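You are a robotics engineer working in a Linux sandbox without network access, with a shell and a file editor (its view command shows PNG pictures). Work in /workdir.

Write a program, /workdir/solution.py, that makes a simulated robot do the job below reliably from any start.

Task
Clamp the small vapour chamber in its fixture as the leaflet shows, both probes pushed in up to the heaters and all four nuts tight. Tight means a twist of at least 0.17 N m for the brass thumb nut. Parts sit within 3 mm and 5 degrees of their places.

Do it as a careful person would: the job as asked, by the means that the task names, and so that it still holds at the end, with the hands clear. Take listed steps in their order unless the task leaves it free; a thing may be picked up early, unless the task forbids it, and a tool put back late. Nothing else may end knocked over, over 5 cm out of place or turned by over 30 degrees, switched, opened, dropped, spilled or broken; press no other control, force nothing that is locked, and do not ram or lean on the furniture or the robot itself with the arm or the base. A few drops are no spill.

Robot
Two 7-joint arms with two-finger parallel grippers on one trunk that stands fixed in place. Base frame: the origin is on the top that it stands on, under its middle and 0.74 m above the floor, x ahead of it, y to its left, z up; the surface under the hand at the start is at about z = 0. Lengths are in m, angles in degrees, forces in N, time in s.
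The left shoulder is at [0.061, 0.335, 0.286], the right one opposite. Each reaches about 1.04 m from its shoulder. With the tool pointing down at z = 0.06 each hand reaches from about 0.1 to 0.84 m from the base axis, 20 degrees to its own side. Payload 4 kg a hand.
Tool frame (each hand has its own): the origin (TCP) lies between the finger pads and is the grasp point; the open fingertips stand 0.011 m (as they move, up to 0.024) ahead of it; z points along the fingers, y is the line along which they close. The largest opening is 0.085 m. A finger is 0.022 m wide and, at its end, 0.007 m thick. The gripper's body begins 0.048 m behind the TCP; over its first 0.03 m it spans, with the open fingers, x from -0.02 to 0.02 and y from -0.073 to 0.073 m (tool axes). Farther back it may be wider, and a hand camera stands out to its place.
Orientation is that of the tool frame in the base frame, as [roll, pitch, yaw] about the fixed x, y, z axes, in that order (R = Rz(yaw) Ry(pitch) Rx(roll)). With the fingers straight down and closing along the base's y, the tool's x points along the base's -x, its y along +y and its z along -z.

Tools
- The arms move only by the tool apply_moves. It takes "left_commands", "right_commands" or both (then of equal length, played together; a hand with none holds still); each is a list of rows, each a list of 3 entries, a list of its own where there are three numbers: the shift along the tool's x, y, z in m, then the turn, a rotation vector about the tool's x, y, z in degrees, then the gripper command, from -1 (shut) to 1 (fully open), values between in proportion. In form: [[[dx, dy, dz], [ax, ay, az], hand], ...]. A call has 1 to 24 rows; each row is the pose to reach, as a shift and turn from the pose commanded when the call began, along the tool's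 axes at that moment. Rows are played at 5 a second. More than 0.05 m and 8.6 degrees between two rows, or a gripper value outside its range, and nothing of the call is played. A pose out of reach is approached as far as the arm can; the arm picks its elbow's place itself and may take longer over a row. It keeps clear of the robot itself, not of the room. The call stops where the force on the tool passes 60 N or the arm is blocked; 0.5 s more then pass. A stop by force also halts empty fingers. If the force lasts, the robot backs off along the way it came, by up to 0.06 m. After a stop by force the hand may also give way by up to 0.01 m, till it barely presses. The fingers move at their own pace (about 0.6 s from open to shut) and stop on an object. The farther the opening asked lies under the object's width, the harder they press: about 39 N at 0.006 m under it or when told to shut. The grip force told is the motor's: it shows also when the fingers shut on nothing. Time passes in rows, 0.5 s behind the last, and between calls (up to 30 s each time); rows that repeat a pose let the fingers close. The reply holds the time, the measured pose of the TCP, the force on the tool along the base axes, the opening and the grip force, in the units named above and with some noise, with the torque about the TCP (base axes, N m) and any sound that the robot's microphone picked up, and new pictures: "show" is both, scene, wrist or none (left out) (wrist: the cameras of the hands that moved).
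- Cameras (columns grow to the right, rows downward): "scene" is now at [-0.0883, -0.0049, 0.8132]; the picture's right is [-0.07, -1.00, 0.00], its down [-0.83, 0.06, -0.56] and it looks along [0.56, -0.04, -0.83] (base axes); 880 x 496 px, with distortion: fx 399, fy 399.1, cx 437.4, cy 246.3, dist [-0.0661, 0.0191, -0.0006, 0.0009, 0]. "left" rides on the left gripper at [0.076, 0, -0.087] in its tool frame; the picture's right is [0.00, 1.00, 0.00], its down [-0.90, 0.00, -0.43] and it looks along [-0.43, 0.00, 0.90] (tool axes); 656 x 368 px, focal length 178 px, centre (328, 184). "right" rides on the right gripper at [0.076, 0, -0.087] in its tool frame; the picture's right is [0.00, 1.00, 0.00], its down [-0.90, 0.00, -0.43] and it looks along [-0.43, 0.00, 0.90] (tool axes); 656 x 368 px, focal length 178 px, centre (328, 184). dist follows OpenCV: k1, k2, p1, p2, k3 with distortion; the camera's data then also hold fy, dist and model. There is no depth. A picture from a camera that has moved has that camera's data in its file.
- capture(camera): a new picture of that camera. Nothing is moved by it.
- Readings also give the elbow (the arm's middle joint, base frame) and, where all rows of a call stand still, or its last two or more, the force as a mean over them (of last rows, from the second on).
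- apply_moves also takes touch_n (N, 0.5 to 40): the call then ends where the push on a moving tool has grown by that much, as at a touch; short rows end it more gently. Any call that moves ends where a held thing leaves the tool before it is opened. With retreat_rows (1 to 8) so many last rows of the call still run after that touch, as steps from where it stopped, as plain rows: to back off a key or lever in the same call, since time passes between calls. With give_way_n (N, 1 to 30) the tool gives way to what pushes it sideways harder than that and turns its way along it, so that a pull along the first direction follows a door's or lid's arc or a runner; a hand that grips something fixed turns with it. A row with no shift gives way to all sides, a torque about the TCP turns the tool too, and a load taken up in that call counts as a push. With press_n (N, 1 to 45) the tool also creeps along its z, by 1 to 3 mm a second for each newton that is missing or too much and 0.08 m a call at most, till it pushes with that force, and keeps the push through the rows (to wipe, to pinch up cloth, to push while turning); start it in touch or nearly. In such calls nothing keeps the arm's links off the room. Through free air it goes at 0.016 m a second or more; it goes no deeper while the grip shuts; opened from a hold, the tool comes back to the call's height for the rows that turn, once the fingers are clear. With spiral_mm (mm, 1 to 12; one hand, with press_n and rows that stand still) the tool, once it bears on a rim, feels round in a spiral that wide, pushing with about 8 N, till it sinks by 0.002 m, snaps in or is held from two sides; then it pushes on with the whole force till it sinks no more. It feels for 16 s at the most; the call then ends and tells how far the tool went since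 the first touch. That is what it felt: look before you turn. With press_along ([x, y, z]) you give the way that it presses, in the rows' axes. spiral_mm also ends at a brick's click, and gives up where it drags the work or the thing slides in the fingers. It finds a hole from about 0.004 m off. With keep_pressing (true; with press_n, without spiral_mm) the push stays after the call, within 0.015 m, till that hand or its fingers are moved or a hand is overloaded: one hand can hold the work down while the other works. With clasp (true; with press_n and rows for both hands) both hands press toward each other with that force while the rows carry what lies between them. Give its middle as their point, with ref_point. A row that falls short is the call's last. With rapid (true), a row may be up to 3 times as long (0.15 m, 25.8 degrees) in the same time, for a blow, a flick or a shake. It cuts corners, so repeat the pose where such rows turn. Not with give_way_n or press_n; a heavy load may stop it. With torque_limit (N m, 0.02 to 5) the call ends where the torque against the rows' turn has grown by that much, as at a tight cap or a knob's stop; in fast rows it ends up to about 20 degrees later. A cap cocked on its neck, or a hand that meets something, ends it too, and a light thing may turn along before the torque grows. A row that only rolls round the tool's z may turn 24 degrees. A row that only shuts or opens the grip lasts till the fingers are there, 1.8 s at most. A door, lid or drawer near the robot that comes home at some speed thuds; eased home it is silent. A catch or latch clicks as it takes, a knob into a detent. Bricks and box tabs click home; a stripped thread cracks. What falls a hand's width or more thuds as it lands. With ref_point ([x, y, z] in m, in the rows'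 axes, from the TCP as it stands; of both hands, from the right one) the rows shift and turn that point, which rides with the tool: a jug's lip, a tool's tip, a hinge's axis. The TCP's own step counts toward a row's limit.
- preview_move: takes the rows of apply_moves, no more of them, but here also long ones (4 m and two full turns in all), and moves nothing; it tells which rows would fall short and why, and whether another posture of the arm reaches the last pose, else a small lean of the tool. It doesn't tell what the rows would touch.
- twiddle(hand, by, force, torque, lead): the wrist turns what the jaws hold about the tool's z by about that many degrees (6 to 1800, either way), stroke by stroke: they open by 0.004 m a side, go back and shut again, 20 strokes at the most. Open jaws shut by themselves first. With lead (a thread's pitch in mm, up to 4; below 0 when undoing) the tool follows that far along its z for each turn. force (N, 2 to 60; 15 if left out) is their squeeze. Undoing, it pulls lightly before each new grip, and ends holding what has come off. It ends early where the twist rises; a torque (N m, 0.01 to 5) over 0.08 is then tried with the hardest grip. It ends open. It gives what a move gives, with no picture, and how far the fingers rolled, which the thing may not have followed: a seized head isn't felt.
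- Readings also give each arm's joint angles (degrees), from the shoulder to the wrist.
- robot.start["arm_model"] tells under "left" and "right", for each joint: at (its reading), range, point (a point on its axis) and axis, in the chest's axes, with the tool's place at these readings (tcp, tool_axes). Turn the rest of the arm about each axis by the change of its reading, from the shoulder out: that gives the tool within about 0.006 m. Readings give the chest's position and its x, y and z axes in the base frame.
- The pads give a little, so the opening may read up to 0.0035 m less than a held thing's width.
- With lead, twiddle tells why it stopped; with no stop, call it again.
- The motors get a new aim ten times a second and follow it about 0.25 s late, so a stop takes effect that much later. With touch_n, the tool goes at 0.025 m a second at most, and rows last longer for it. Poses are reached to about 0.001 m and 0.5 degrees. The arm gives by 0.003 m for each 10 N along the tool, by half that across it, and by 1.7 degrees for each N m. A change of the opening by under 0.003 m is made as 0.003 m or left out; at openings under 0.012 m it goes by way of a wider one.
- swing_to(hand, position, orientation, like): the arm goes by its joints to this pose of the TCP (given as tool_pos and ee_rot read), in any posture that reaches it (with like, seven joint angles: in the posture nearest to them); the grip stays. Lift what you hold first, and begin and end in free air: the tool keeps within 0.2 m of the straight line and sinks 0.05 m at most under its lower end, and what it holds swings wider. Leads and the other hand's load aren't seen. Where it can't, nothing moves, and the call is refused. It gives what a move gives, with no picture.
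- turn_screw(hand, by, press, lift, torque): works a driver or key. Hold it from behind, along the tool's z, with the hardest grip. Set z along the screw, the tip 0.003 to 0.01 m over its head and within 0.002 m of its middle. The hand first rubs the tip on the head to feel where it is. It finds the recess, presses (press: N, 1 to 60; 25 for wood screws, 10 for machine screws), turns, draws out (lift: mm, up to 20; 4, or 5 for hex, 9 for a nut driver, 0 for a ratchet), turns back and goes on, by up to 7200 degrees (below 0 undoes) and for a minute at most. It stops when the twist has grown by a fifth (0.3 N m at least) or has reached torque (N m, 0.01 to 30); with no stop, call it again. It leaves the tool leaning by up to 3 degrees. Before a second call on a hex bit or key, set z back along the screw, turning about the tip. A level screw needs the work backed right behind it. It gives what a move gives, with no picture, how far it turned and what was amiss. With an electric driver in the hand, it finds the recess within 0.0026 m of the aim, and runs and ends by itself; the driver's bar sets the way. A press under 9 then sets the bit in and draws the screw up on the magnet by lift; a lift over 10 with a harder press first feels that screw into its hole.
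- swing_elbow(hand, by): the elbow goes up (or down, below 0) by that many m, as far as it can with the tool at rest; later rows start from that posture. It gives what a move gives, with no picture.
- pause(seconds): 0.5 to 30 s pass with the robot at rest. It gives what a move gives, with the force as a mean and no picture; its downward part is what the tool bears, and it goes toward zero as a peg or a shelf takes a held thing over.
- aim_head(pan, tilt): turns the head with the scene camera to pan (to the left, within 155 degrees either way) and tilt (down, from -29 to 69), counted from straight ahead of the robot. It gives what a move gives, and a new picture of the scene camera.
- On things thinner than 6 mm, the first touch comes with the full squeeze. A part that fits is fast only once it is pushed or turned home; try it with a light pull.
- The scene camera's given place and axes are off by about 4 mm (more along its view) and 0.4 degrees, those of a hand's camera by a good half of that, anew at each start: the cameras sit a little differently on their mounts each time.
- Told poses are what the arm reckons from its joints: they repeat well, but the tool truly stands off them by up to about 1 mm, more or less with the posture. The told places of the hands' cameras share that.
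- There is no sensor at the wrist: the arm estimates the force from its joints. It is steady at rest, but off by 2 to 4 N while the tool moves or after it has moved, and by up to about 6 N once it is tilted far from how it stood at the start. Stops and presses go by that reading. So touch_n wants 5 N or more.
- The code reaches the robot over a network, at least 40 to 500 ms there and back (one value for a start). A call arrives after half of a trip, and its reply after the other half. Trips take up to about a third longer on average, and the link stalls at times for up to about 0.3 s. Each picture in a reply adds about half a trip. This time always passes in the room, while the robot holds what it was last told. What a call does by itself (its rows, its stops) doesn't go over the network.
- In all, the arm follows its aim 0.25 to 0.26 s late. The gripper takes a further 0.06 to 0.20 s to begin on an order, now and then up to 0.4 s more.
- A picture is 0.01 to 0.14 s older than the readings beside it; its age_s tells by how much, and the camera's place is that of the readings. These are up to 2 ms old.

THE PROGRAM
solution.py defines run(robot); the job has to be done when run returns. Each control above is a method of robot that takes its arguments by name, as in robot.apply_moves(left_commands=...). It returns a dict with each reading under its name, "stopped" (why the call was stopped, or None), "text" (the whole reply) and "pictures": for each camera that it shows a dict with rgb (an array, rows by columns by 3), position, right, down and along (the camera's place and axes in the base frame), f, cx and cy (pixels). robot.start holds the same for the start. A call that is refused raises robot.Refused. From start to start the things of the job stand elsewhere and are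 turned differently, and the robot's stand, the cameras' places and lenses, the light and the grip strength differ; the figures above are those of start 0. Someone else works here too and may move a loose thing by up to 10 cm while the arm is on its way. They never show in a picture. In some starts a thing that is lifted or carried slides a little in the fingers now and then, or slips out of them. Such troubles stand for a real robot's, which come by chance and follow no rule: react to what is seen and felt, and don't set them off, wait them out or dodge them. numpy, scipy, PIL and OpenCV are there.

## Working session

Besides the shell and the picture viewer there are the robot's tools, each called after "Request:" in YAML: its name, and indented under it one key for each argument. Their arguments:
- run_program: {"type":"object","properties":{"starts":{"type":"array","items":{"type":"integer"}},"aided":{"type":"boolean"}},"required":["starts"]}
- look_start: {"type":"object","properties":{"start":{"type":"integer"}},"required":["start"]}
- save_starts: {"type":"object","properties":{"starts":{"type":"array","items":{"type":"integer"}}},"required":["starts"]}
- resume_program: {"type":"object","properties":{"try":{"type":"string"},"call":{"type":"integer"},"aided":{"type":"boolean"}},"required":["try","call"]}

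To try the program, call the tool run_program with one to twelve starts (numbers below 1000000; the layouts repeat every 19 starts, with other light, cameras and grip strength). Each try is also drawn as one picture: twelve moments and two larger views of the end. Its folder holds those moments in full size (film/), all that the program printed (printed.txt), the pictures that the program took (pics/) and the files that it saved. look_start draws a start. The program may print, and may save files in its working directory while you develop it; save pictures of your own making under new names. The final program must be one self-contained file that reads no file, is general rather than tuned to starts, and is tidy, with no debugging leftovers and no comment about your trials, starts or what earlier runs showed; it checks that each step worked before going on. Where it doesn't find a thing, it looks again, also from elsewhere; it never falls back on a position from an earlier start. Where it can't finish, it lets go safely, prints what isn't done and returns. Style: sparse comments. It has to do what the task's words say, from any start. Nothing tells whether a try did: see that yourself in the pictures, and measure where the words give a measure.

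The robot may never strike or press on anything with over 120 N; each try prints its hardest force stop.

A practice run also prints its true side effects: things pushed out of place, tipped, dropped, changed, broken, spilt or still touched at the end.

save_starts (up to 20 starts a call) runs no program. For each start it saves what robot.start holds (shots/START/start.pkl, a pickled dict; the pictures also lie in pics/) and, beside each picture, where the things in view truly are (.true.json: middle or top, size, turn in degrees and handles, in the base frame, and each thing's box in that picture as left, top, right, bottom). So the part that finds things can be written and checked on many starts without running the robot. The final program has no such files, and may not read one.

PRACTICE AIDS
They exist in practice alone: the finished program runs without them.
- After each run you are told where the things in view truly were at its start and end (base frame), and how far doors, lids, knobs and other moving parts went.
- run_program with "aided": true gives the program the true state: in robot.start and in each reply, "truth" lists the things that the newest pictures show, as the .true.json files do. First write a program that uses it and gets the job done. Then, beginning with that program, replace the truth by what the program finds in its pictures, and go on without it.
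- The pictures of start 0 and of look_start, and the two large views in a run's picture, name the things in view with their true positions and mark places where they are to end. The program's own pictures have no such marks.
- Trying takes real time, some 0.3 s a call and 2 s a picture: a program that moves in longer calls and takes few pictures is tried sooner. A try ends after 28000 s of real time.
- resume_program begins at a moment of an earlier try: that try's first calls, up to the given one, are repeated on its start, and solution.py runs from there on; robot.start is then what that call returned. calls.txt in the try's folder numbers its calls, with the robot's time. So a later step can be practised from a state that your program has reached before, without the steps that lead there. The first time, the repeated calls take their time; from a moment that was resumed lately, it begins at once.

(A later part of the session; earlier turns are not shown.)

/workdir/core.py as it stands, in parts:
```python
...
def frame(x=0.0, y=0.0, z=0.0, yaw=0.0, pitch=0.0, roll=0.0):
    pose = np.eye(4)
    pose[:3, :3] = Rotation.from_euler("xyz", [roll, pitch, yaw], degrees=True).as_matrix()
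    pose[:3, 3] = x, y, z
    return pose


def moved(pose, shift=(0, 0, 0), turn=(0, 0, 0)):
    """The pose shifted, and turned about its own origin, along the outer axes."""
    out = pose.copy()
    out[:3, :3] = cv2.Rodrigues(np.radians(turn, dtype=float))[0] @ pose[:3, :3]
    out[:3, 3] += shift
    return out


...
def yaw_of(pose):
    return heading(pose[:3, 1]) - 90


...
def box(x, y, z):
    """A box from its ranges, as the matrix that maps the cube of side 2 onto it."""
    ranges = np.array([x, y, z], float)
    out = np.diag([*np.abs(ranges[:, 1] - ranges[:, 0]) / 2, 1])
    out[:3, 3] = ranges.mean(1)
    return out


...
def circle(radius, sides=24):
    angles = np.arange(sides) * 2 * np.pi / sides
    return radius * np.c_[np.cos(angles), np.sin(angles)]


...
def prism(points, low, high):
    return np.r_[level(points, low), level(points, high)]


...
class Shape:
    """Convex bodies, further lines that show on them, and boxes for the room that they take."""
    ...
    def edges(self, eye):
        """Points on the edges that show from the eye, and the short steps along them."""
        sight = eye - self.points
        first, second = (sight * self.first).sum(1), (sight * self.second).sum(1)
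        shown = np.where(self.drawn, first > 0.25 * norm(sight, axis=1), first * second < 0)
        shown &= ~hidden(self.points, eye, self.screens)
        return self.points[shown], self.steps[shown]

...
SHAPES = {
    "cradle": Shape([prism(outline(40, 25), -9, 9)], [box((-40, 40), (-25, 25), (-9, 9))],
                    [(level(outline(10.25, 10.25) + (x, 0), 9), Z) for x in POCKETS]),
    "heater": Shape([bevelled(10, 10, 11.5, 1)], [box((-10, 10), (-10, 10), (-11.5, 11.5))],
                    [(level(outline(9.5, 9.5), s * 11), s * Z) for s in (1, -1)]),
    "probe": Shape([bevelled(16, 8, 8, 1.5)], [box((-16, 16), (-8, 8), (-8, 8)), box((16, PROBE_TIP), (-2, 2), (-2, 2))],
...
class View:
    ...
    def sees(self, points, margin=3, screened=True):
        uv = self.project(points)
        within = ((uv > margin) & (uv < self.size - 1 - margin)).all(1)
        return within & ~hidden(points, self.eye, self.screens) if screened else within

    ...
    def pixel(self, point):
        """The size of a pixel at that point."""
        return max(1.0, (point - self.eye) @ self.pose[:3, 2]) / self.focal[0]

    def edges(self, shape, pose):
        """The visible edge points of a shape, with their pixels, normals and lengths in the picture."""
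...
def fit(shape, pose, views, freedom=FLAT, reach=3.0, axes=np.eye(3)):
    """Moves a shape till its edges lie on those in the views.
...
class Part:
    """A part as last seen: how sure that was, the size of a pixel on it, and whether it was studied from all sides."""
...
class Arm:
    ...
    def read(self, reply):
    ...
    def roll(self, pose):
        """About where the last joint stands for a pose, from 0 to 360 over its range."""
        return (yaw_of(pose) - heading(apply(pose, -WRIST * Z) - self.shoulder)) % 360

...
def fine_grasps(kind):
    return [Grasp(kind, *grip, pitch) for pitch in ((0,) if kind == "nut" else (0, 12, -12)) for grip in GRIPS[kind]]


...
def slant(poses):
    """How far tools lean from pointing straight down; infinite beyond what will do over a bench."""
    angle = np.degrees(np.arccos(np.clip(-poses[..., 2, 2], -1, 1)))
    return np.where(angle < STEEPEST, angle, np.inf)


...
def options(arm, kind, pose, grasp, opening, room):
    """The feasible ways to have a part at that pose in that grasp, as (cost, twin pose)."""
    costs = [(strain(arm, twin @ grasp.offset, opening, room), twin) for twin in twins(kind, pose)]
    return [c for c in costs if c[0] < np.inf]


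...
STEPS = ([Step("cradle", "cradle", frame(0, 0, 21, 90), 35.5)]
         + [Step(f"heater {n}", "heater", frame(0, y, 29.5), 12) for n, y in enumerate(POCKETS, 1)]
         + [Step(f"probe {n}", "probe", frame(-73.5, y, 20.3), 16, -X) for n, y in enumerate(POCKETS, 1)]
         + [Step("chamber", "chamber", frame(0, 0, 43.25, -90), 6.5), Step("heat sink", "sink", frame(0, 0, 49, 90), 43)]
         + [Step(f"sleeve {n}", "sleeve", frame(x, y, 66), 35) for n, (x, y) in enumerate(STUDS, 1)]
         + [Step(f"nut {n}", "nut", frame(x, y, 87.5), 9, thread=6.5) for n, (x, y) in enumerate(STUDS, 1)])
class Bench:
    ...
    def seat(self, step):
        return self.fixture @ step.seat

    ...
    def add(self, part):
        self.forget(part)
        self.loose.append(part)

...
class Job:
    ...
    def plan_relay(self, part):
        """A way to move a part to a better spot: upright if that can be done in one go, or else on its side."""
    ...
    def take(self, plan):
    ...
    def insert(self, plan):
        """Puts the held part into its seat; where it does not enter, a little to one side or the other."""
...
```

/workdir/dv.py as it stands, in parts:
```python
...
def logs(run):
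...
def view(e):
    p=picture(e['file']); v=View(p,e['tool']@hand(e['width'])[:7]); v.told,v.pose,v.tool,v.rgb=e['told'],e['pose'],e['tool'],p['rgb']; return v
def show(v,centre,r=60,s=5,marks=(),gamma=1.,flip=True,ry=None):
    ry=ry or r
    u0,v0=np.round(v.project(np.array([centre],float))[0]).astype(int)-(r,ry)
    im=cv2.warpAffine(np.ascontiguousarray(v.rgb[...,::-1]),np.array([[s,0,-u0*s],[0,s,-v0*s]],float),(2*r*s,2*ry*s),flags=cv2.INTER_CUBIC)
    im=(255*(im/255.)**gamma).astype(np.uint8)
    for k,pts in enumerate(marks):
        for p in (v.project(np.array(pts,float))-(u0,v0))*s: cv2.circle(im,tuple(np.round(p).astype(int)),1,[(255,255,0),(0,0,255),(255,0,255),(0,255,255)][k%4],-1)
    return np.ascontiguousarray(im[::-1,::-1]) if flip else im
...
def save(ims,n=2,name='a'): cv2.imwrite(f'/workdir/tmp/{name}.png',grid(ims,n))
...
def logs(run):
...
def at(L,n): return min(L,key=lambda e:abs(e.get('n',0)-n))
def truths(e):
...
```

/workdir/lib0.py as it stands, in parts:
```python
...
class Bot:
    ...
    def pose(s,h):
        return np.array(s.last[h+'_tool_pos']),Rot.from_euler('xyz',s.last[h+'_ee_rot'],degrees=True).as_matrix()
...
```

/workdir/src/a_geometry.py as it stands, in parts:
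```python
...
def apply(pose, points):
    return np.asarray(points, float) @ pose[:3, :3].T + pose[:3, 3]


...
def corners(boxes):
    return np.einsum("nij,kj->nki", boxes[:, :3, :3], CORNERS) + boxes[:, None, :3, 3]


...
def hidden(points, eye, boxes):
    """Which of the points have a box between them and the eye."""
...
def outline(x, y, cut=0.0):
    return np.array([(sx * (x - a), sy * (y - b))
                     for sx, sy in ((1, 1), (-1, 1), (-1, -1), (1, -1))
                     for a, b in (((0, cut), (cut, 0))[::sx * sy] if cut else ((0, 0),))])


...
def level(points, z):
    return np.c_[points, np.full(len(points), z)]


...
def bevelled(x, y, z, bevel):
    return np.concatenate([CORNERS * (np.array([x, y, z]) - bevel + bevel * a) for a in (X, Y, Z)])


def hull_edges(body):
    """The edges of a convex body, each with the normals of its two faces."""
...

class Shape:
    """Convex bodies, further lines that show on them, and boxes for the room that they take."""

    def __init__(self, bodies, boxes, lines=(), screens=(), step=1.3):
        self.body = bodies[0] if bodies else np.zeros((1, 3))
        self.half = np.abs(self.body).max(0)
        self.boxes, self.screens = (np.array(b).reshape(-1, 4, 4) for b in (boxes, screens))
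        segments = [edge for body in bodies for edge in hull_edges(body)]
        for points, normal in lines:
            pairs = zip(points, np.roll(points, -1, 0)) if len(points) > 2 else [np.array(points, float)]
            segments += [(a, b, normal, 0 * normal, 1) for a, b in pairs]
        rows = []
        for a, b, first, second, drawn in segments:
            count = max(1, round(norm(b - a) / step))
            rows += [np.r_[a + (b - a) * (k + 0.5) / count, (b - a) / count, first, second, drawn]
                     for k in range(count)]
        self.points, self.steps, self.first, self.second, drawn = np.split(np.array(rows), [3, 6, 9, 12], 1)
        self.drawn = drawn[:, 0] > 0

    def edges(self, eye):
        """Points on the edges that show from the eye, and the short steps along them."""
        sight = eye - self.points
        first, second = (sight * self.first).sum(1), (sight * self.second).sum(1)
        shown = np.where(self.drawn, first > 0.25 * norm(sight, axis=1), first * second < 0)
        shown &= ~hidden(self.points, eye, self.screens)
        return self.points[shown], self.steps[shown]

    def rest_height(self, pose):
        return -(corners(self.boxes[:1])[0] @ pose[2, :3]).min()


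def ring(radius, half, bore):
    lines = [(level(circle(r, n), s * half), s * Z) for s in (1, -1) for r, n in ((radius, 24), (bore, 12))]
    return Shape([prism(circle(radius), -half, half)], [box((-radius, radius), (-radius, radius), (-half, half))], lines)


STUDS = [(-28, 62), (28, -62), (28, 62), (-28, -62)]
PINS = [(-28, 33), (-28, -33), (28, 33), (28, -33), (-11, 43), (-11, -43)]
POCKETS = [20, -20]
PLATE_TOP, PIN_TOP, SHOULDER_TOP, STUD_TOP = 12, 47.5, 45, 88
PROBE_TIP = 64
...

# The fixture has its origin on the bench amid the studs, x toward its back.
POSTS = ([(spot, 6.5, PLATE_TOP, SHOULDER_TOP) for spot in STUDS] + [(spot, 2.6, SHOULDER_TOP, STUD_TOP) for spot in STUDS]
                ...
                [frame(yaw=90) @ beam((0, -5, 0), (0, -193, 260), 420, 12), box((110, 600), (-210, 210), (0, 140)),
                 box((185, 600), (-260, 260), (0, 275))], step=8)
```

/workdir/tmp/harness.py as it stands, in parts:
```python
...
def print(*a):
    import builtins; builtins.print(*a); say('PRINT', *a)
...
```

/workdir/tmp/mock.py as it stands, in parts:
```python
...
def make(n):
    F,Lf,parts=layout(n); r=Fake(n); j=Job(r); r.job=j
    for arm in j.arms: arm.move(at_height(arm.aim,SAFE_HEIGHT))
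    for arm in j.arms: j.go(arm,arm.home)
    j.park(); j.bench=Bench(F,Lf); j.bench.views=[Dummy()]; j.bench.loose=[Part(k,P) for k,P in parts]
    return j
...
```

View /workdir/tmp/a.png

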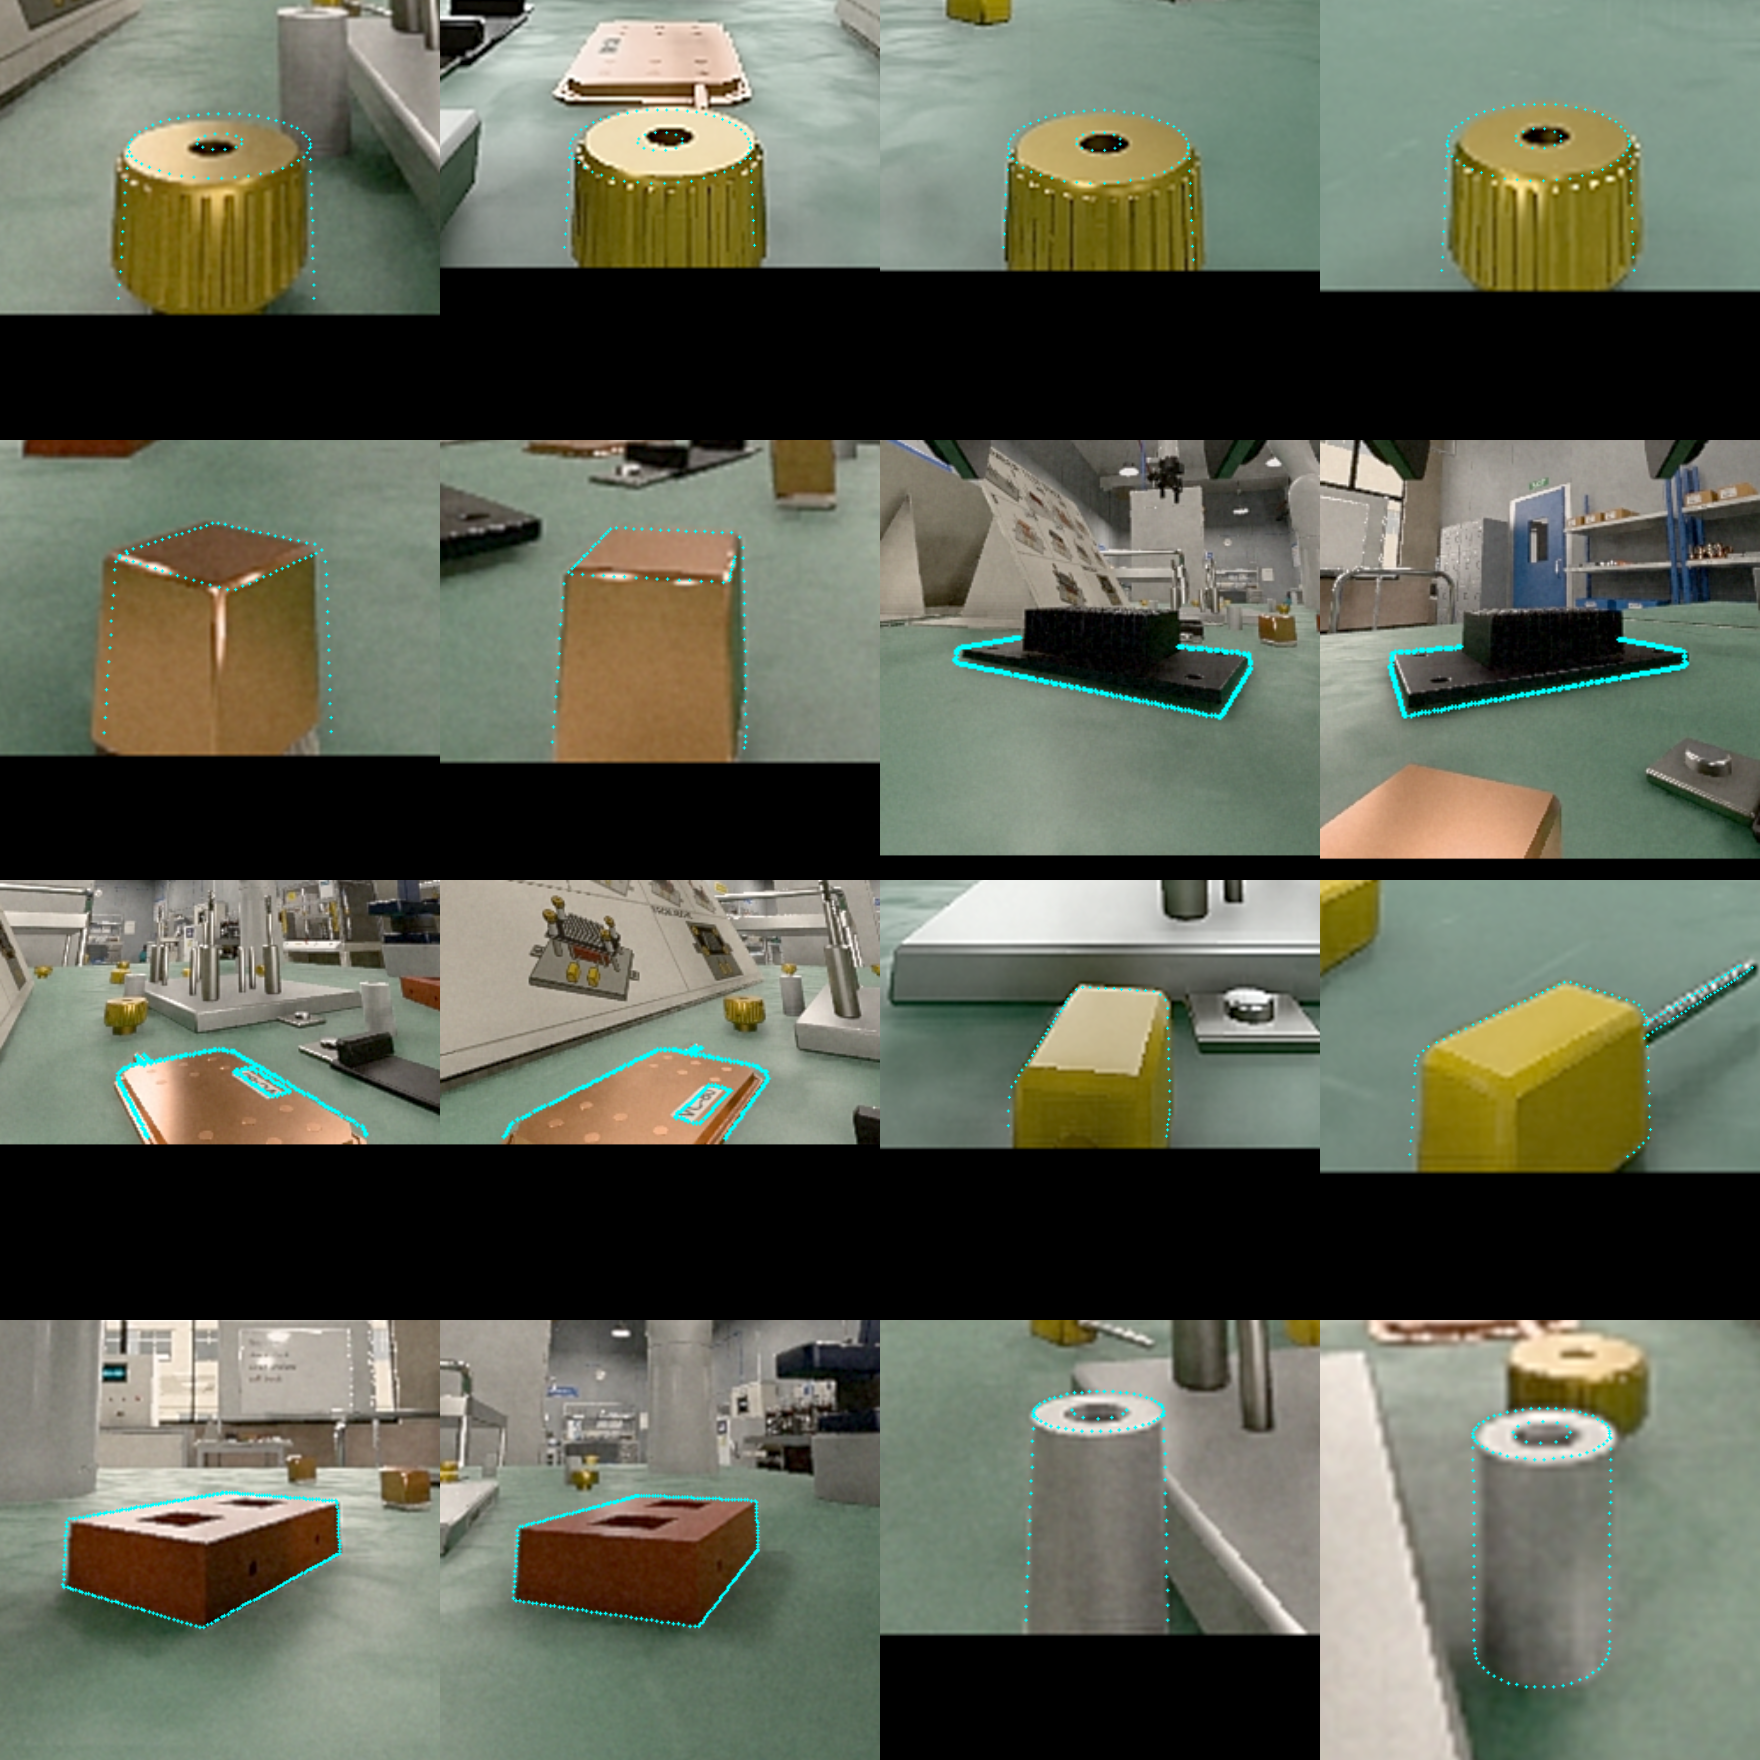

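```bash
cd /workdir && cat > tmp/v2.py <<'E'
import sys,re; sys.path.insert(0,"/workdir")
from dv import *
L=logs('017_start6')
ims=[]
def cyl(r,a,b): return Shape([prism(circle(r),a,b)],[box((-r,r),(-r,r),(a,b))])
c=[]
for e in L[6:]:
    v=view(e)
    for n,P,t in truths(e):
        if n in('nut','heater') and v.sees(P[:3,3][None],15)[0]:
            d=v.eye-P[:3,3]; el=np.degrees(np.arctan2(d[2],norm(d[:2])))
            if el<25 and v.pixel(P[:3,3])<1.3: c.append((n,v.pixel(P[:3,3]),el,e,P))
c.sort(key=lambda x:(x[0],x[1]))
for kind in ('nut','heater'):
  for n,px,el,e,P in [x for x in c if x[0]==kind][:4]:
    v=view(e); print(n,px,el,e['n']); R=int(22/px); s=220//R
    P=moved(P,(0,0,0)); P[2,3]=e['fixture'][2,3]+SHAPES[kind].half[2]
    if kind=='nut':
        S=Shape([prism(circle(12.4),-3.5,8.5),prism(circle(6),-8.5,-3.5)],[box((-12,12),(-12,12),(-8.5,8.5))])
    else: S=SHAPES[kind]
    P=fit(S,P,[v],(5,5,1,0,0,5),3)
    ims.append(cv2.resize(show(v,P[:3,3],R,s,[v.edges(S,P)[0]],gamma=0.75),(440,440)))
save(ims,4)
E
python3 tmp/v2.py
```

```text
nut 0.44004329507693046 20.421930977585593 41
nut 0.4553340411157779 14.334520245578851 103
nut 0.5419399751907001 21.84168806525206 64
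nut 0.6788212039023902 13.394155111061764 64
heater 0.43179877925369714 20.33715982056903 74
heater 0.4446556671581599 19.72559093076914 77
heater 0.5631051149431906 10.301923159268712 84
heater 0.6013370086850304 10.40625835925428 92
```

View /workdir/tmp/a.png

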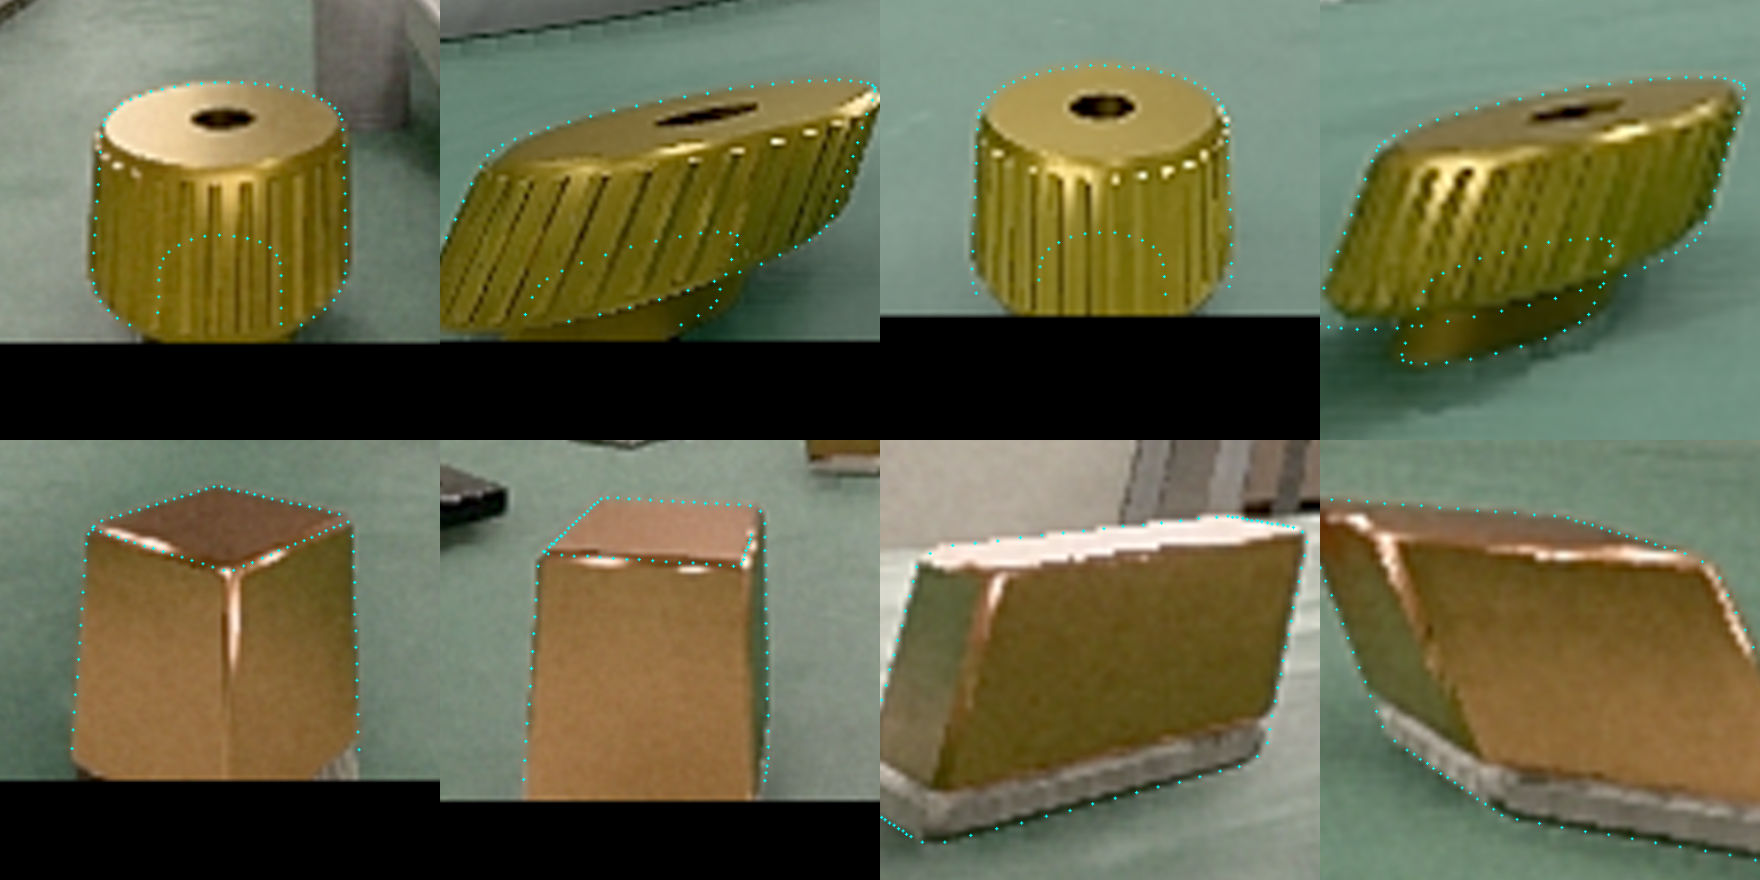

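```bash
cd /workdir && cat > tmp/v2.py <<'E'
import sys,re; sys.path.insert(0,"/workdir")
from dv import *
def classes(v):
    m=np.zeros_like(v.rgb)+np.uint8([0,0,255])
    for k,col in dict(mat=(0,120,0),pale=(200,200,200),black=(90,0,90),yellow=(255,255,0),copper=(255,128,0),red=(255,0,0),glare=(0,255,255)).items(): m[v.colours[k]]=col
    w=copy.copy(v); w.rgb=m; return w
L=logs('016_start4'); ims=[];ms=[]
for n in (204,207,210):
    e=at(L,n); v=view(e); c=(410,50,20)
    ims.append(show(v,c,100,3)); ms.append(show(classes(v),c,100,3))
save(ims+ms,3)
E
python3 tmp/v2.py
```

```text
(no output)
```

View /workdir/tmp/a.png

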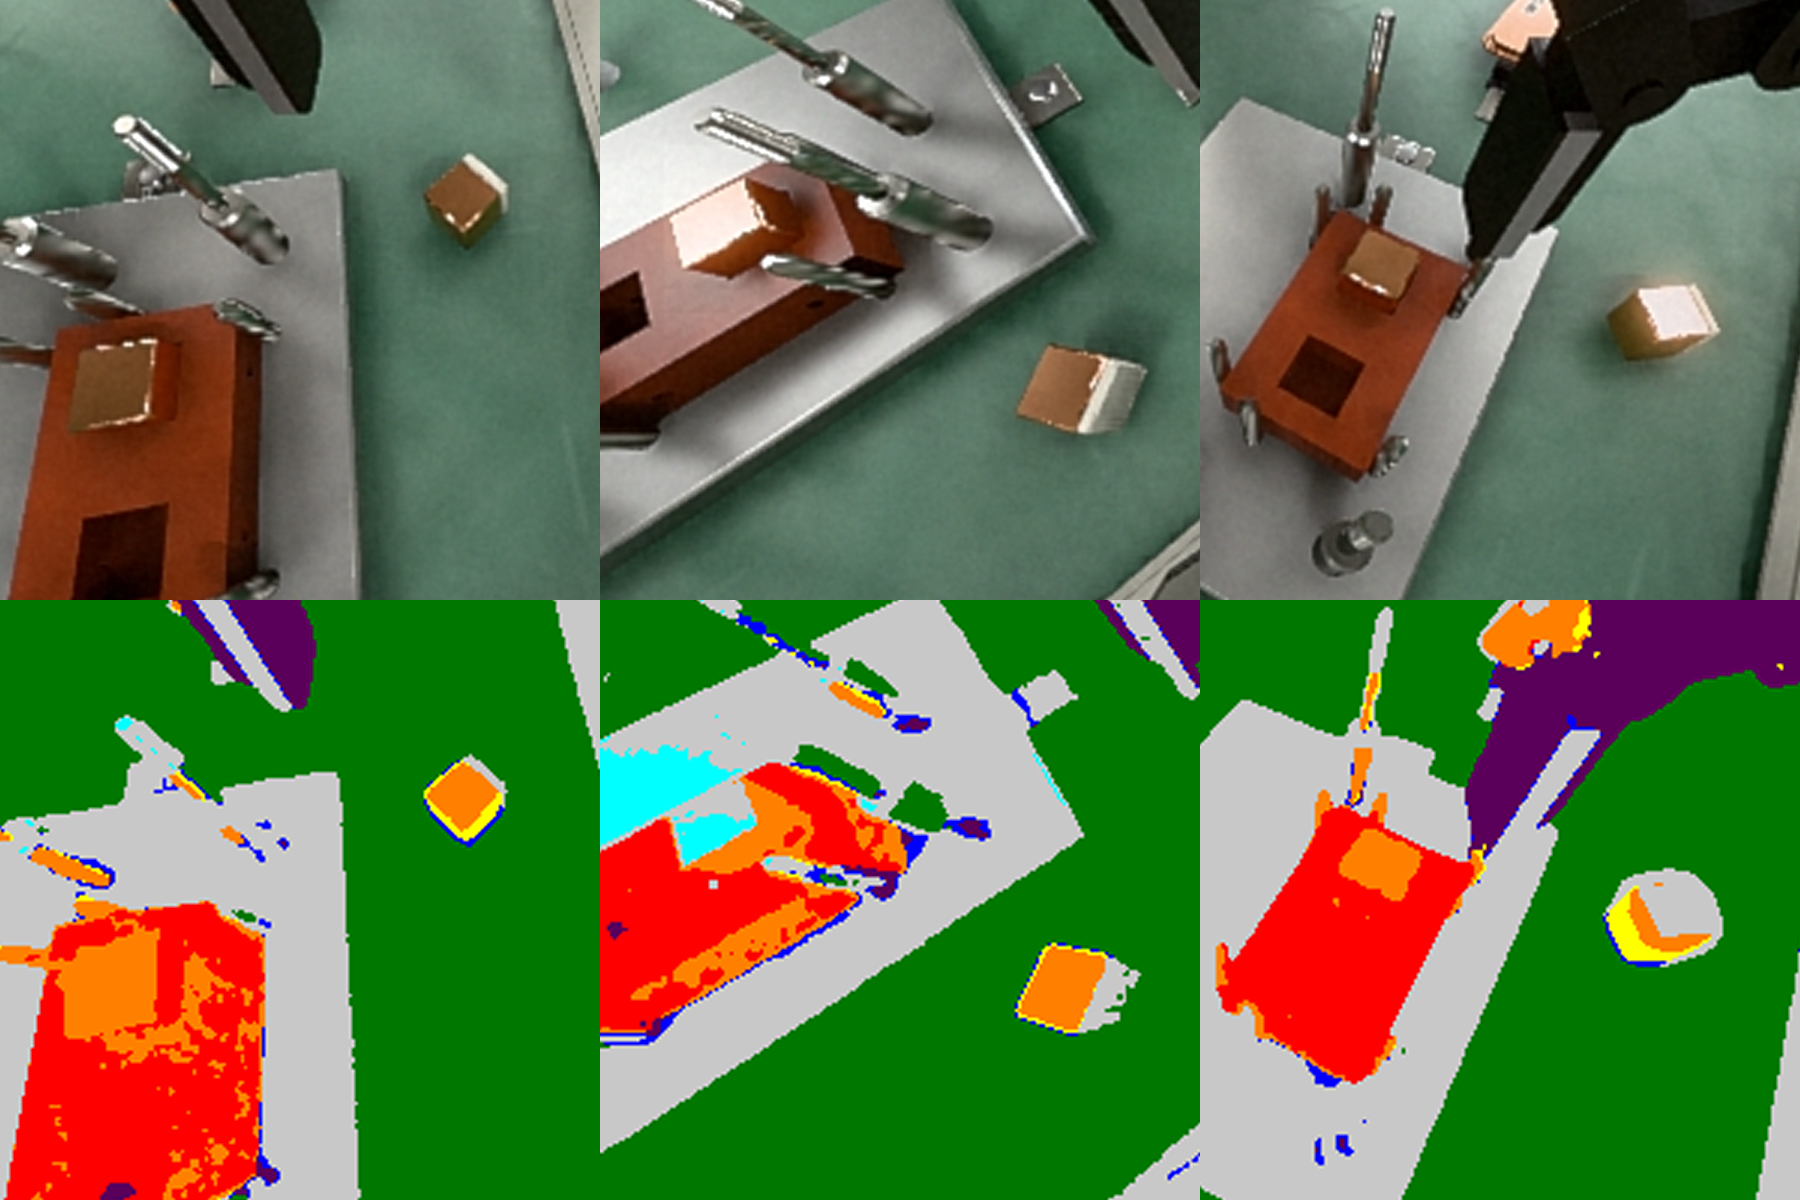

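```bash
cd /workdir && cat tmp/mock.py tmp/ev.py; cat > tmp/v2.py <<'E'
import sys,re; sys.path.insert(0,"/workdir")
from dv import *
L=logs('016_start0')
e=at(L,225)
for k,P,s,px,st in e['loose']:
    if norm(P[:2,3]-(788,-275))<200: print(k,P[:3,3],round(s,2),round(px,1),st)
E
python3 tmp/v2.py
```

```text
import sys; sys.path.insert(0,'/workdir')
from dv import *
import core, time
def layout(n):
    f=f'/workdir/tmp/lay{n}.pkl'
    if os.path.exists(f): return pickle.load(open(f,'rb'))
    best=None; parts={}
    for k in (n,n+19,n+38):
        s=pickle.load(open(f'/workdir/shots/{k}/start.pkl','rb')); v=View(s['pictures']['scene'])
        poses,sure=find_fixture(v); L=[find_leaflet(v,p) for p in poses]; i=int(L[1][1]>L[0][1])
        if best is None or sure>best[0]: best=(sure,poses[i],L[i][0])
        for g in glob.glob(f'/workdir/shots/{k}/pics/*.true.json'):
            t=json.load(open(g)); t=t if isinstance(t,list) else t.get('things',t)
            for kind,P,_ in truths(dict(truth=t)):
                if kind in NEEDED: parts[(kind,tuple(np.round(P[:2,3]/25)))]=(kind,P)
    out=[]
    for kind,P in parts.values():
        if all(distance(P,Q)>15 for _,Q in out): out.append((kind,at_height(P,SHAPES[kind].half[2]) if kind!='chamber' else P))
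    r=(best[1],best[2],out); pickle.dump(r,open(f,'wb')); return r
class Fake:
    class Refused(Exception): pass
    def __init__(s,n):
        s.start=pickle.load(open(f'/workdir/shots/{n}/start.pkl','rb')); s.state=dict(s.start); s.t=0; s.job=None; s.path=[]
        s.P={d:Arm(s,d).pose for d in ('left','right')}
    def reply(s,d):
        P=s.P[d]; arm=s.job.arms[d=='right']
        s.state.update({d+'_tool_pos':P[:3,3]/1e3,d+'_ee_rot':Rotation.from_matrix(P[:3,:3]).as_euler('xyz',degrees=True),'stopped':None,'text':'rose to the torque',
          d+'_joint angles':[0,20,0,90,0,60,arm.sign*(180-arm.roll(P))]}); return dict(s.state)
    def apply_moves(s,**k):
        d='left' if 'left_commands' in k else 'right'; P0=s.P[d]; last=P0
        for sh,tu,g in k[d+'_commands']:
            P=P0@moved(np.eye(4),np.multiply(sh,1e3),tu); assert norm((P-last)[:3,3])<50.01 and norm(turn_between(P,last))<8.6,(norm((P-last)[:3,3]),norm(turn_between(P,last)))
            last=P; s.t+=.2; s.path.append((d,P,s.job.arms[d=='right'].holding))
        s.P[d]=last; s.t+=.7; w=(g+1)*42.5; s.state[d+'_gripper_width']=(w if w>1 else s.plan.grasp.width)/1e3; return s.reply(d)
    def preview_move(s,**k): return {}
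    def twiddle(s,hand,**k): s.state[hand+'_gripper_width']=.033; return s.reply(hand)
    def swing_to(s,hand,position,orientation,like): print('SWING'); s.P[hand]=frame(*np.multiply(position,1e3),*orientation[::-1]); return s.reply(hand)
class Dummy:
    def sees(s,p): return np.ones(len(p),bool)
    def has(s,c,p): return np.ones(len(p),bool)
def look(arm): d=Dummy(); d.tool=arm.pose; return d
Arm.look=look; Bench.note=lambda s,v:list(s.loose); Bench.sits=lambda *a:True; Job.check_hold=lambda *a:None; core.fit=lambda shape,pose,*a,**k:pose; Part.gone=lambda *a:False
Job.locate=lambda s,kind,spot:print('LOCATE',kind,spot)
take=Job.take
def t2(s,plan):
    s.robot.plan=plan
    if not plan.step or plan.cost>22 or VERBOSE: print('  ',plan.part.kind,plan.part.spot[:2].round(),plan.arm.side,'cost %.1f'%plan.cost,'tilt',slant(plan.pick@plan.grasp.offset).round(),slant(plan.place@plan.grasp.offset).round(),'w',plan.grasp.width,'to',plan.step.name if plan.step else plan.place[:3,3].round(),'rows',len(plan.route))
    take(s,plan)
Job.take=t2; VERBOSE=0
def make(n):
    F,Lf,parts=layout(n); r=Fake(n); j=Job(r); r.job=j
    for arm in j.arms: arm.move(at_height(arm.aim,SAFE_HEIGHT))
    for arm in j.arms: j.go(arm,arm.home)
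    j.park(); j.bench=Bench(F,Lf); j.bench.views=[Dummy()]; j.bench.loose=[Part(k,P) for k,P in parts]
    return j
if __name__=='__main__':
  for n in map(int,sys.argv[1:]):
    t=time.process_time(); j=make(n); print('layout',n,len(j.bench.loose))
    try:
        for arm in j.arms:
            vs=[]
            for h in (300,220,220): vs.append(j.look_at(arm,apply(j.bench.fixture,-23*X),h,unlike=vs))
        j.build(); print('   audit views',len(j.views_of(apply(j.bench.fixture, (-23, 0, 40)), 200, STUDY_SIGHTS))); j.park()
    except Trouble as e: print('FAILED',e)
    print('   robot',round(j.robot.t),'cpu',round(time.process_time()-t)); pickle.dump((j.robot.path,j.bench.fixture,j.bench.leaflet),open(f'/workdir/tmp/path{n}.pkl','wb'))
"""evaluate fresh detection on logged views: ev.py RUN..."""
import sys; sys.path.insert(0,"/workdir")
from dv import *
import time,collections
def fresh(e):
    v=view(e); b=Bench(e['fixture'],e['leaflet']); b.filled=e['filled']; b.note(v); return v,b
if __name__=='__main__':
  stats=collections.defaultdict(list)
  for r in sys.argv[1:]:
    L=logs(r); t0=time.time(); seen=set()
    for e in L:
        if not e['tag'].startswith(('approach','look_at')): continue
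        key=tuple(e['tool'][:3,3].round(-1))
        if key in seen: continue
        seen.add(key)
        v,b=fresh(e); T=[(n,P,t) for n,P,t in truths(e) if b.open_mat(P[:3,3]) and P[2,3]<30]
        used=set(); line=''
        for n,P,t in T:
            m=[p for p in b.loose if p.kind==n and distance(p.pose,P)<12]
            used|={id(p) for p in m}; px=v.pixel(P[:3,3])
            if not Part(n,P).shows_in(v) or px>2: continue
            if not m:
                if px<1.5: line+=f' MISS {n}{P[:2,3].round()}p{px:.1f}'
                stats[n,px<1.3].append((0,0)); continue
            p=m[0]; stats[n,px<1.3].append((p.score,distance(p.pose,P)))
            if px<1.3:
                if SYMMETRY[n] and abs(wrap(yaw_of(p.pose)-yaw_of(P),SYMMETRY[n]))>5 and t['tilt']<45: line+=f' yaw:{n}{wrap(yaw_of(p.pose)-yaw_of(P),SYMMETRY[n]):.0f}'
                if abs(tilt_of(p.pose)-min(t['tilt'],180-t['tilt']))>5 or abs(p.spot[2]-P[2,3])>3: line+=f' tilt:{n}{tilt_of(p.pose):.0f}/{t["tilt"]},z{p.spot[2]:.0f}/{P[2,3]:.0f}'
        line+=''.join(f' FP {p.kind}{p.spot[:2].round()}s{p.score:.2f}p{p.pixel:.1f}' for p in b.loose if id(p) not in used and (p.score>0.6 and p.pixel<2 or p.pixel<1.3 and p.score>0.45))
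        if line: print(r,e['n'],line,flush=True)
    print(r,'views',len(seen),'t/view',round((time.time()-t0)/len(seen),2))
  for k in sorted(stats): a=np.array(stats[k]); print(k,len(a),'miss',(a[:,0]==0).sum(),'score pct',np.percentile(a[:,0],[5,25,50]),'err',np.percentile(a[:,1],[50,95]))
sleeve [ 634.87 -335.89   13.  ] 0.16 1.2 False
```

```bash
cd /workdir && cat > tmp/v2.py <<'E'
import sys,re; sys.path.insert(0,"/workdir"); sys.path.insert(0,"/workdir/tmp")
from mock import *
L=logs('016_start0')
j=make(0); e=at(L,225); b=j.bench; b.fixture=e['fixture']; b.leaflet=e['leaflet']; b.done=[s for s in STEPS if s.name in e['done']]
b.loose=[Part(*x) for x in e['loose']]
print(b.fixture[:3,3],yaw_of(b.fixture),b.leaflet[:3,3])
for P in (frame(787.4,-274.5,4,-73),frame(789.2,-275.1,2.7,-72),frame(789.2,-275.1,2.7,-72,1),frame(789.2,-275.1,2.7,-72,0,1),frame(789.2,-275.1,2.7,-72,0,-1)):
    p=Part('sink',P); b.add(p)
    for arm in j.arms:
        for g in fine_grasps('sink'):
            room=j.room(arm,p)
            a=options(arm,'sink',P,g,g.opening,room); c=options(arm,'sink',b.seat(STEPS[6]),g,g.release,room)
            if a: print(arm.side,g.width,slant(g.offset).round(),[round(x[0],1) for x in a],[round(x[0],1) for x in c])
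    t=time.time(); pl=j.plan_relay(p); print('relay',pl and (pl.cost,pl.place[:3,3]),time.time()-t)
E
python3 tmp/v2.py; grep -n "" runs/016_start0/trace.txt | sed -n '1,3p' | cut -c1-200
```

```text
[510.17 -69.59   0.57] -89.96858328578871 [ 421.26 -175.88    0.  ]
right 76 12.0 [np.float64(12.2)] [np.float64(3.9), np.float64(3.9)]
right 76 12.0 [np.float64(2.8)] [np.float64(3.9), np.float64(3.9)]
relay None 0.48790669441223145
right 76 12.0 [np.float64(2.8)] [np.float64(3.9), np.float64(3.9)]
relay None 0.3409278392791748
relay None 0.3325333595275879
right 76 12.0 [np.float64(3.0)] [np.float64(3.9), np.float64(3.9)]
relay None 0.3540799617767334
relay None 0.3003687858581543
1:  22   36.9 gauge L [509.5 -70.2   0.5]y-90t0 leaflet [ 427.6 -176.5    0. ]y-90t0 mount [-2.4  1.6  0.6] cradle:0.8 heater:0.9,0.9 probe:0.9,0.8 chamber:0.9 sink:0.6 sleeve:1.0,0.9,1.0,0.9,0.3,0.3,
2:  34   60.2 gauge R [510.2 -69.6   0.6]y-90t0 leaflet [ 421.3 -175.9    0. ]y-90t0 mount [ 1.3  1.1 -2.9] cradle:1.0 heater:0.9,0.9 probe:0.9,0.8 chamber:0.9 sink:0.8 sleeve:0.9,0.9,0.9,0.9,0.3,0.3 
3:  34   60.2 plan <L c5.2 cradle[624.3 157.6   9. ] y19 t0 s0.98 p1.1 w50 t0,0 cradle> 
```

```bash
cd /workdir && cp -r src tmp/src_v3 && python3 - <<'E'
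import re
p='src/a_geometry.py'; s=open(p).read()
a=s.index('class Shape:'); b=s.index('# The fixture has its origin')
new='''class Shape:
    """Convex bodies, further lines that show on them, and boxes for the room that they take."""

    def __init__(self, bodies, boxes, lines=(), screens=(), step=1.3):
        self.body = np.concatenate(bodies) if bodies else np.zeros((1, 3))
        self.half = np.abs(self.body).max(0)
        self.boxes, self.screens = (np.array(b).reshape(-1, 4, 4) for b in (boxes, screens))
        segments = [edge for body in bodies for edge in hull_edges(body)]
        for points, normal in lines:
            pairs = zip(points, np.roll(points, -1, 0)) if len(points) > 2 else [np.array(points, float)]
            segments += [(a, b, normal, 0 * normal, 1) for a, b in pairs]
        rows = []
        for a, b, first, second, drawn in segments:
            count = max(1, round(norm(b - a) / step))
            rows += [np.r_[a + (b - a) * (k + 0.5) / count, (b - a) / count, first, second, drawn]
                     for k in range(count)]
        self.points, self.steps, self.first, self.second, drawn = np.split(np.array(rows), [3, 6, 9, 12], 1)
        self.drawn = drawn[:, 0] > 0

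    def edges(self, eye):
        """Points on the edges that show from the eye, and the short steps along them."""
        sight = eye - self.points
        first, second = (sight * self.first).sum(1), (sight * self.second).sum(1)
        shown = np.where(self.drawn, first > 0.25 * norm(sight, axis=1), first * second < 0)
        shown &= ~hidden(self.points, eye, self.screens)
        return self.points[shown], self.steps[shown]


def rims(radii, z):
    return [(level(circle(radius, 24 if radius > 4 else 12), z), np.sign(z) * Z) for radius in radii]


STUDS = [(-28, 62), (28, -62), (28, 62), (-28, -62)]
PINS = [(-28, 33), (-28, -33), (28, 33), (28, -33), (-11, 43), (-11, -43)]
POCKETS = [20, -20]
PLATE_TOP, PIN_TOP, SHOULDER_TOP, STUD_TOP = 12, 47.5, 45, 88
PROBE_TIP = 64
FINS = box((-40, 40), (-25, 25), (4, 28))
SIDES = [frame(yaw=a) for a in (0, 90, 180, 270)]

# Each part has its origin in the middle of its body, x along it and z up.
# A heater is a copper cube on a white base, a nut a knurled head on a hub.
SHAPES = {
    "cradle": Shape([prism(outline(40, 25), -9, 9)], [box((-40, 40), (-25, 25), (-9, 9))],
                    [(level(outline(10.25, 10.25) + (x, 0), 9), Z) for x in POCKETS]),
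    "heater": Shape([bevelled(10, 10, 11.5, 1)], [box((-10, 10), (-10, 10), (-11.5, 11.5))],
                    [(level(outline(9.5, 9.5), 11), Z)]
                    + [(apply(side, [(10, -9, -8.5), (10, 9, -8.5)]), side[:3, 0]) for side in SIDES]),
    "probe": Shape([bevelled(16, 8, 8, 1.5)], [box((-16, 16), (-8, 8), (-8, 8)), box((16, PROBE_TIP), (-2, 2), (-2, 2))],
                   [(np.array([(22, y, 0), (PROBE_TIP - 1, y, 0)]), Z) for y in (1.2, -1.2)],
                   [box((-16, 16), (-6, 6), (-6, 6))]),
    "chamber": Shape([prism(outline(40, 25, 5), -1, 1)], [box((-40, 40), (-25, 25), (-2.25, 2.25)), box((40, 54), (10, 14), (-2, 2))],
                     [(level(outline(11.5, 3.7) - (0, 16), 2.2), Z)]
                     + [(np.array([(41, y, 0), (53, y, 0)]), up) for y in (10.5, 13.5) for up in (Z, -Z)]),
    "sink": Shape([prism(outline(75, 40), -2, 4)], [box((-75, 75), (-40, 40), (-4, 4)), FINS], screens=[FINS]),
    "sleeve": Shape([prism(circle(8), -13, 13)], [box((-8, 8), (-8, 8), (-13, 13))], rims((8, 3.5), 13) + rims((8, 3.5), -13)),
    "nut": Shape([np.r_[prism(circle(12.4), -3.5, 7.3), level(circle(11.3), 8.5)], prism(circle(7), -8.5, -3.5)],
                 [box((-12.4, 12.4), (-12.4, 12.4), (-3.5, 8.5)), box((-7, 7), (-7, 7), (-8.5, -3.5))],
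                 rims((11.6, 3.2), 8.5) + rims((7, 3.2), -8.5) + rims((12.2,), -3.55),
                 [frame(yaw=a) @ box((-11.3, 11.3), (-4.6, 4.6), (-3.4, 7.3)) for a in (0, 45, 90, 135)]
                 + [frame(yaw=a) @ box((-4.8, 4.8), (-4.8, 4.8), (-8.3, 0)) for a in (0, 45)]),
}
NEEDED = {"cradle": 1, "heater": 2, "probe": 2, "chamber": 1, "sink": 1, "sleeve": 4, "nut": 4}
SYMMETRY = {"cradle": 180, "heater": 90, "probe": 360, "chamber": 360, "sink": 180, "sleeve": 0, "nut": 0}

# The rolls at which a part can rest on a level surface.
STANCES = {"cradle": (0, 90, 180), "heater": (0, 90, 180), "probe": (0,), "chamber": (0, 180), "sink": (0, 180),
           "sleeve": (0, 90), "nut": (0, 42, 90, 180)}


@functools.cache
def symmetries(kind):
    rolls = {"probe": (0, 90, 180, 270), "sleeve": (0, 180)}.get(kind, (0,))
    return np.array([frame(roll=b) @ frame(yaw=a) for a in range(0, 360, SYMMETRY[kind] or 15) for b in rolls])


def twins(kind, pose):
    """The poses in which a part looks the same."""
    return pose @ symmetries(kind)


def nearest_twin(kind, pose, other):
    return max(twins(kind, pose), key=lambda twin: (twin[:3, :3] * other[:3, :3]).sum())


def rest_height(kind, pose):
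    """How high the middle of a part that is turned like this lies over what bears it."""
    points = corners(SHAPES[kind].boxes).reshape(-1, 3) if SYMMETRY[kind] else SHAPES[kind].body
    return -(points @ pose[2, :3]).min()


def resting(kind, pose):
    return any((twins(kind, frame(roll=roll))[:, 2, :3] @ pose[2, :3]).max() > 0.999 for roll in STANCES[kind])


'''
s=s[:a]+new+s[b:]
s=s.replace("box((185, 600), (-260, 260), (0, 275))","box((185, 600), (-240, 240), (0, 190))")
open(p,'w').write(s)
E
grep -n "rest_height\|\.body\|upper_face\|LYING\|on_mat\|\.upright" src/*.py | cut -c1-150
```

```text
src/a_geometry.py:160:        self.body = np.concatenate(bodies) if bodies else np.zeros((1, 3))
src/a_geometry.py:161:        self.half = np.abs(self.body).max(0)
src/a_geometry.py:241:def rest_height(kind, pose):
src/a_geometry.py:243:    points = corners(SHAPES[kind].boxes).reshape(-1, 3) if SYMMETRY[kind] else SHAPES[kind].body
src/b_vision.py:193:LYING = frame(roll=90)
src/b_vision.py:209:    def on_mat(self):
src/b_vision.py:210:        return np.abs(self.pose[2, :3]).max() > 0.998 and self.spot[2] - self.shape.rest_height(self.pose) < 3.5
src/b_vision.py:226:        points = np.r_[upper_face(self.kind, self.pose), self.spot + level(circle(3 * view.pixel(self.spot), 8), 0)]
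src/b_vision.py:238:def upper_face(kind, pose):
src/b_vision.py:252:    hull = cv2.convexHull(view.project(apply(pose, SHAPES[kind].body)).astype(np.float32))[:, 0]
src/b_vision.py:281:    shown = view.sees(apply(pose, shape.body), 0).mean()
src/b_vision.py:283:    return float(np.sqrt(support(shape, pose, view) * shown) * coloured(kind, upper_face(kind, pose), view)
src/b_vision.py:290:    toppled = [[frame(yaw=a) @ LYING for a in turns]] * close
src/b_vision.py:311:    freedom = steady(part.kind, part.pose) if part.on_mat else (1, 1, 0.3, 0.5, 0.5, 2)
src/b_vision.py:324:        poses = [moved(p, (spot[0], spot[1], floor + shape.rest_height(p))) for p in group]
src/b_vision.py:336:        height = part.shape.rest_height(pose) if roll or pitch else REST_TOP
src/b_vision.py:340:        lowest = pose[2, 3] - part.shape.rest_height(pose)
src/e_bench.py:102:        boxes = [self.fitted(same)] + [p.boxes for p in self.loose if p.score > 0.55 and (p.on_mat or p.kind != kind)]
src/e_bench.py:111:        if view.sees(upper_face(step.kind, seat)).mean() < 0.6:
src/f_job.py:206:        if plan is None and part.kind == step.kind and part.upright:
src/f_job.py:237:                place = frame(*spot, yaw) @ frame(z=part.shape.rest_height(stance)) @ stance
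src/f_job.py:244:        for stance in [np.eye(4)] + [LYING, inv(LYING)] * (kind not in ("probe", "chamber", "sink")):
src/f_job.py:312:        if part.on_mat:
src/f_job.py:313:            pose = at_height(pose, self.bench.fixture[2, 3] + part.shape.rest_height(pose))
```

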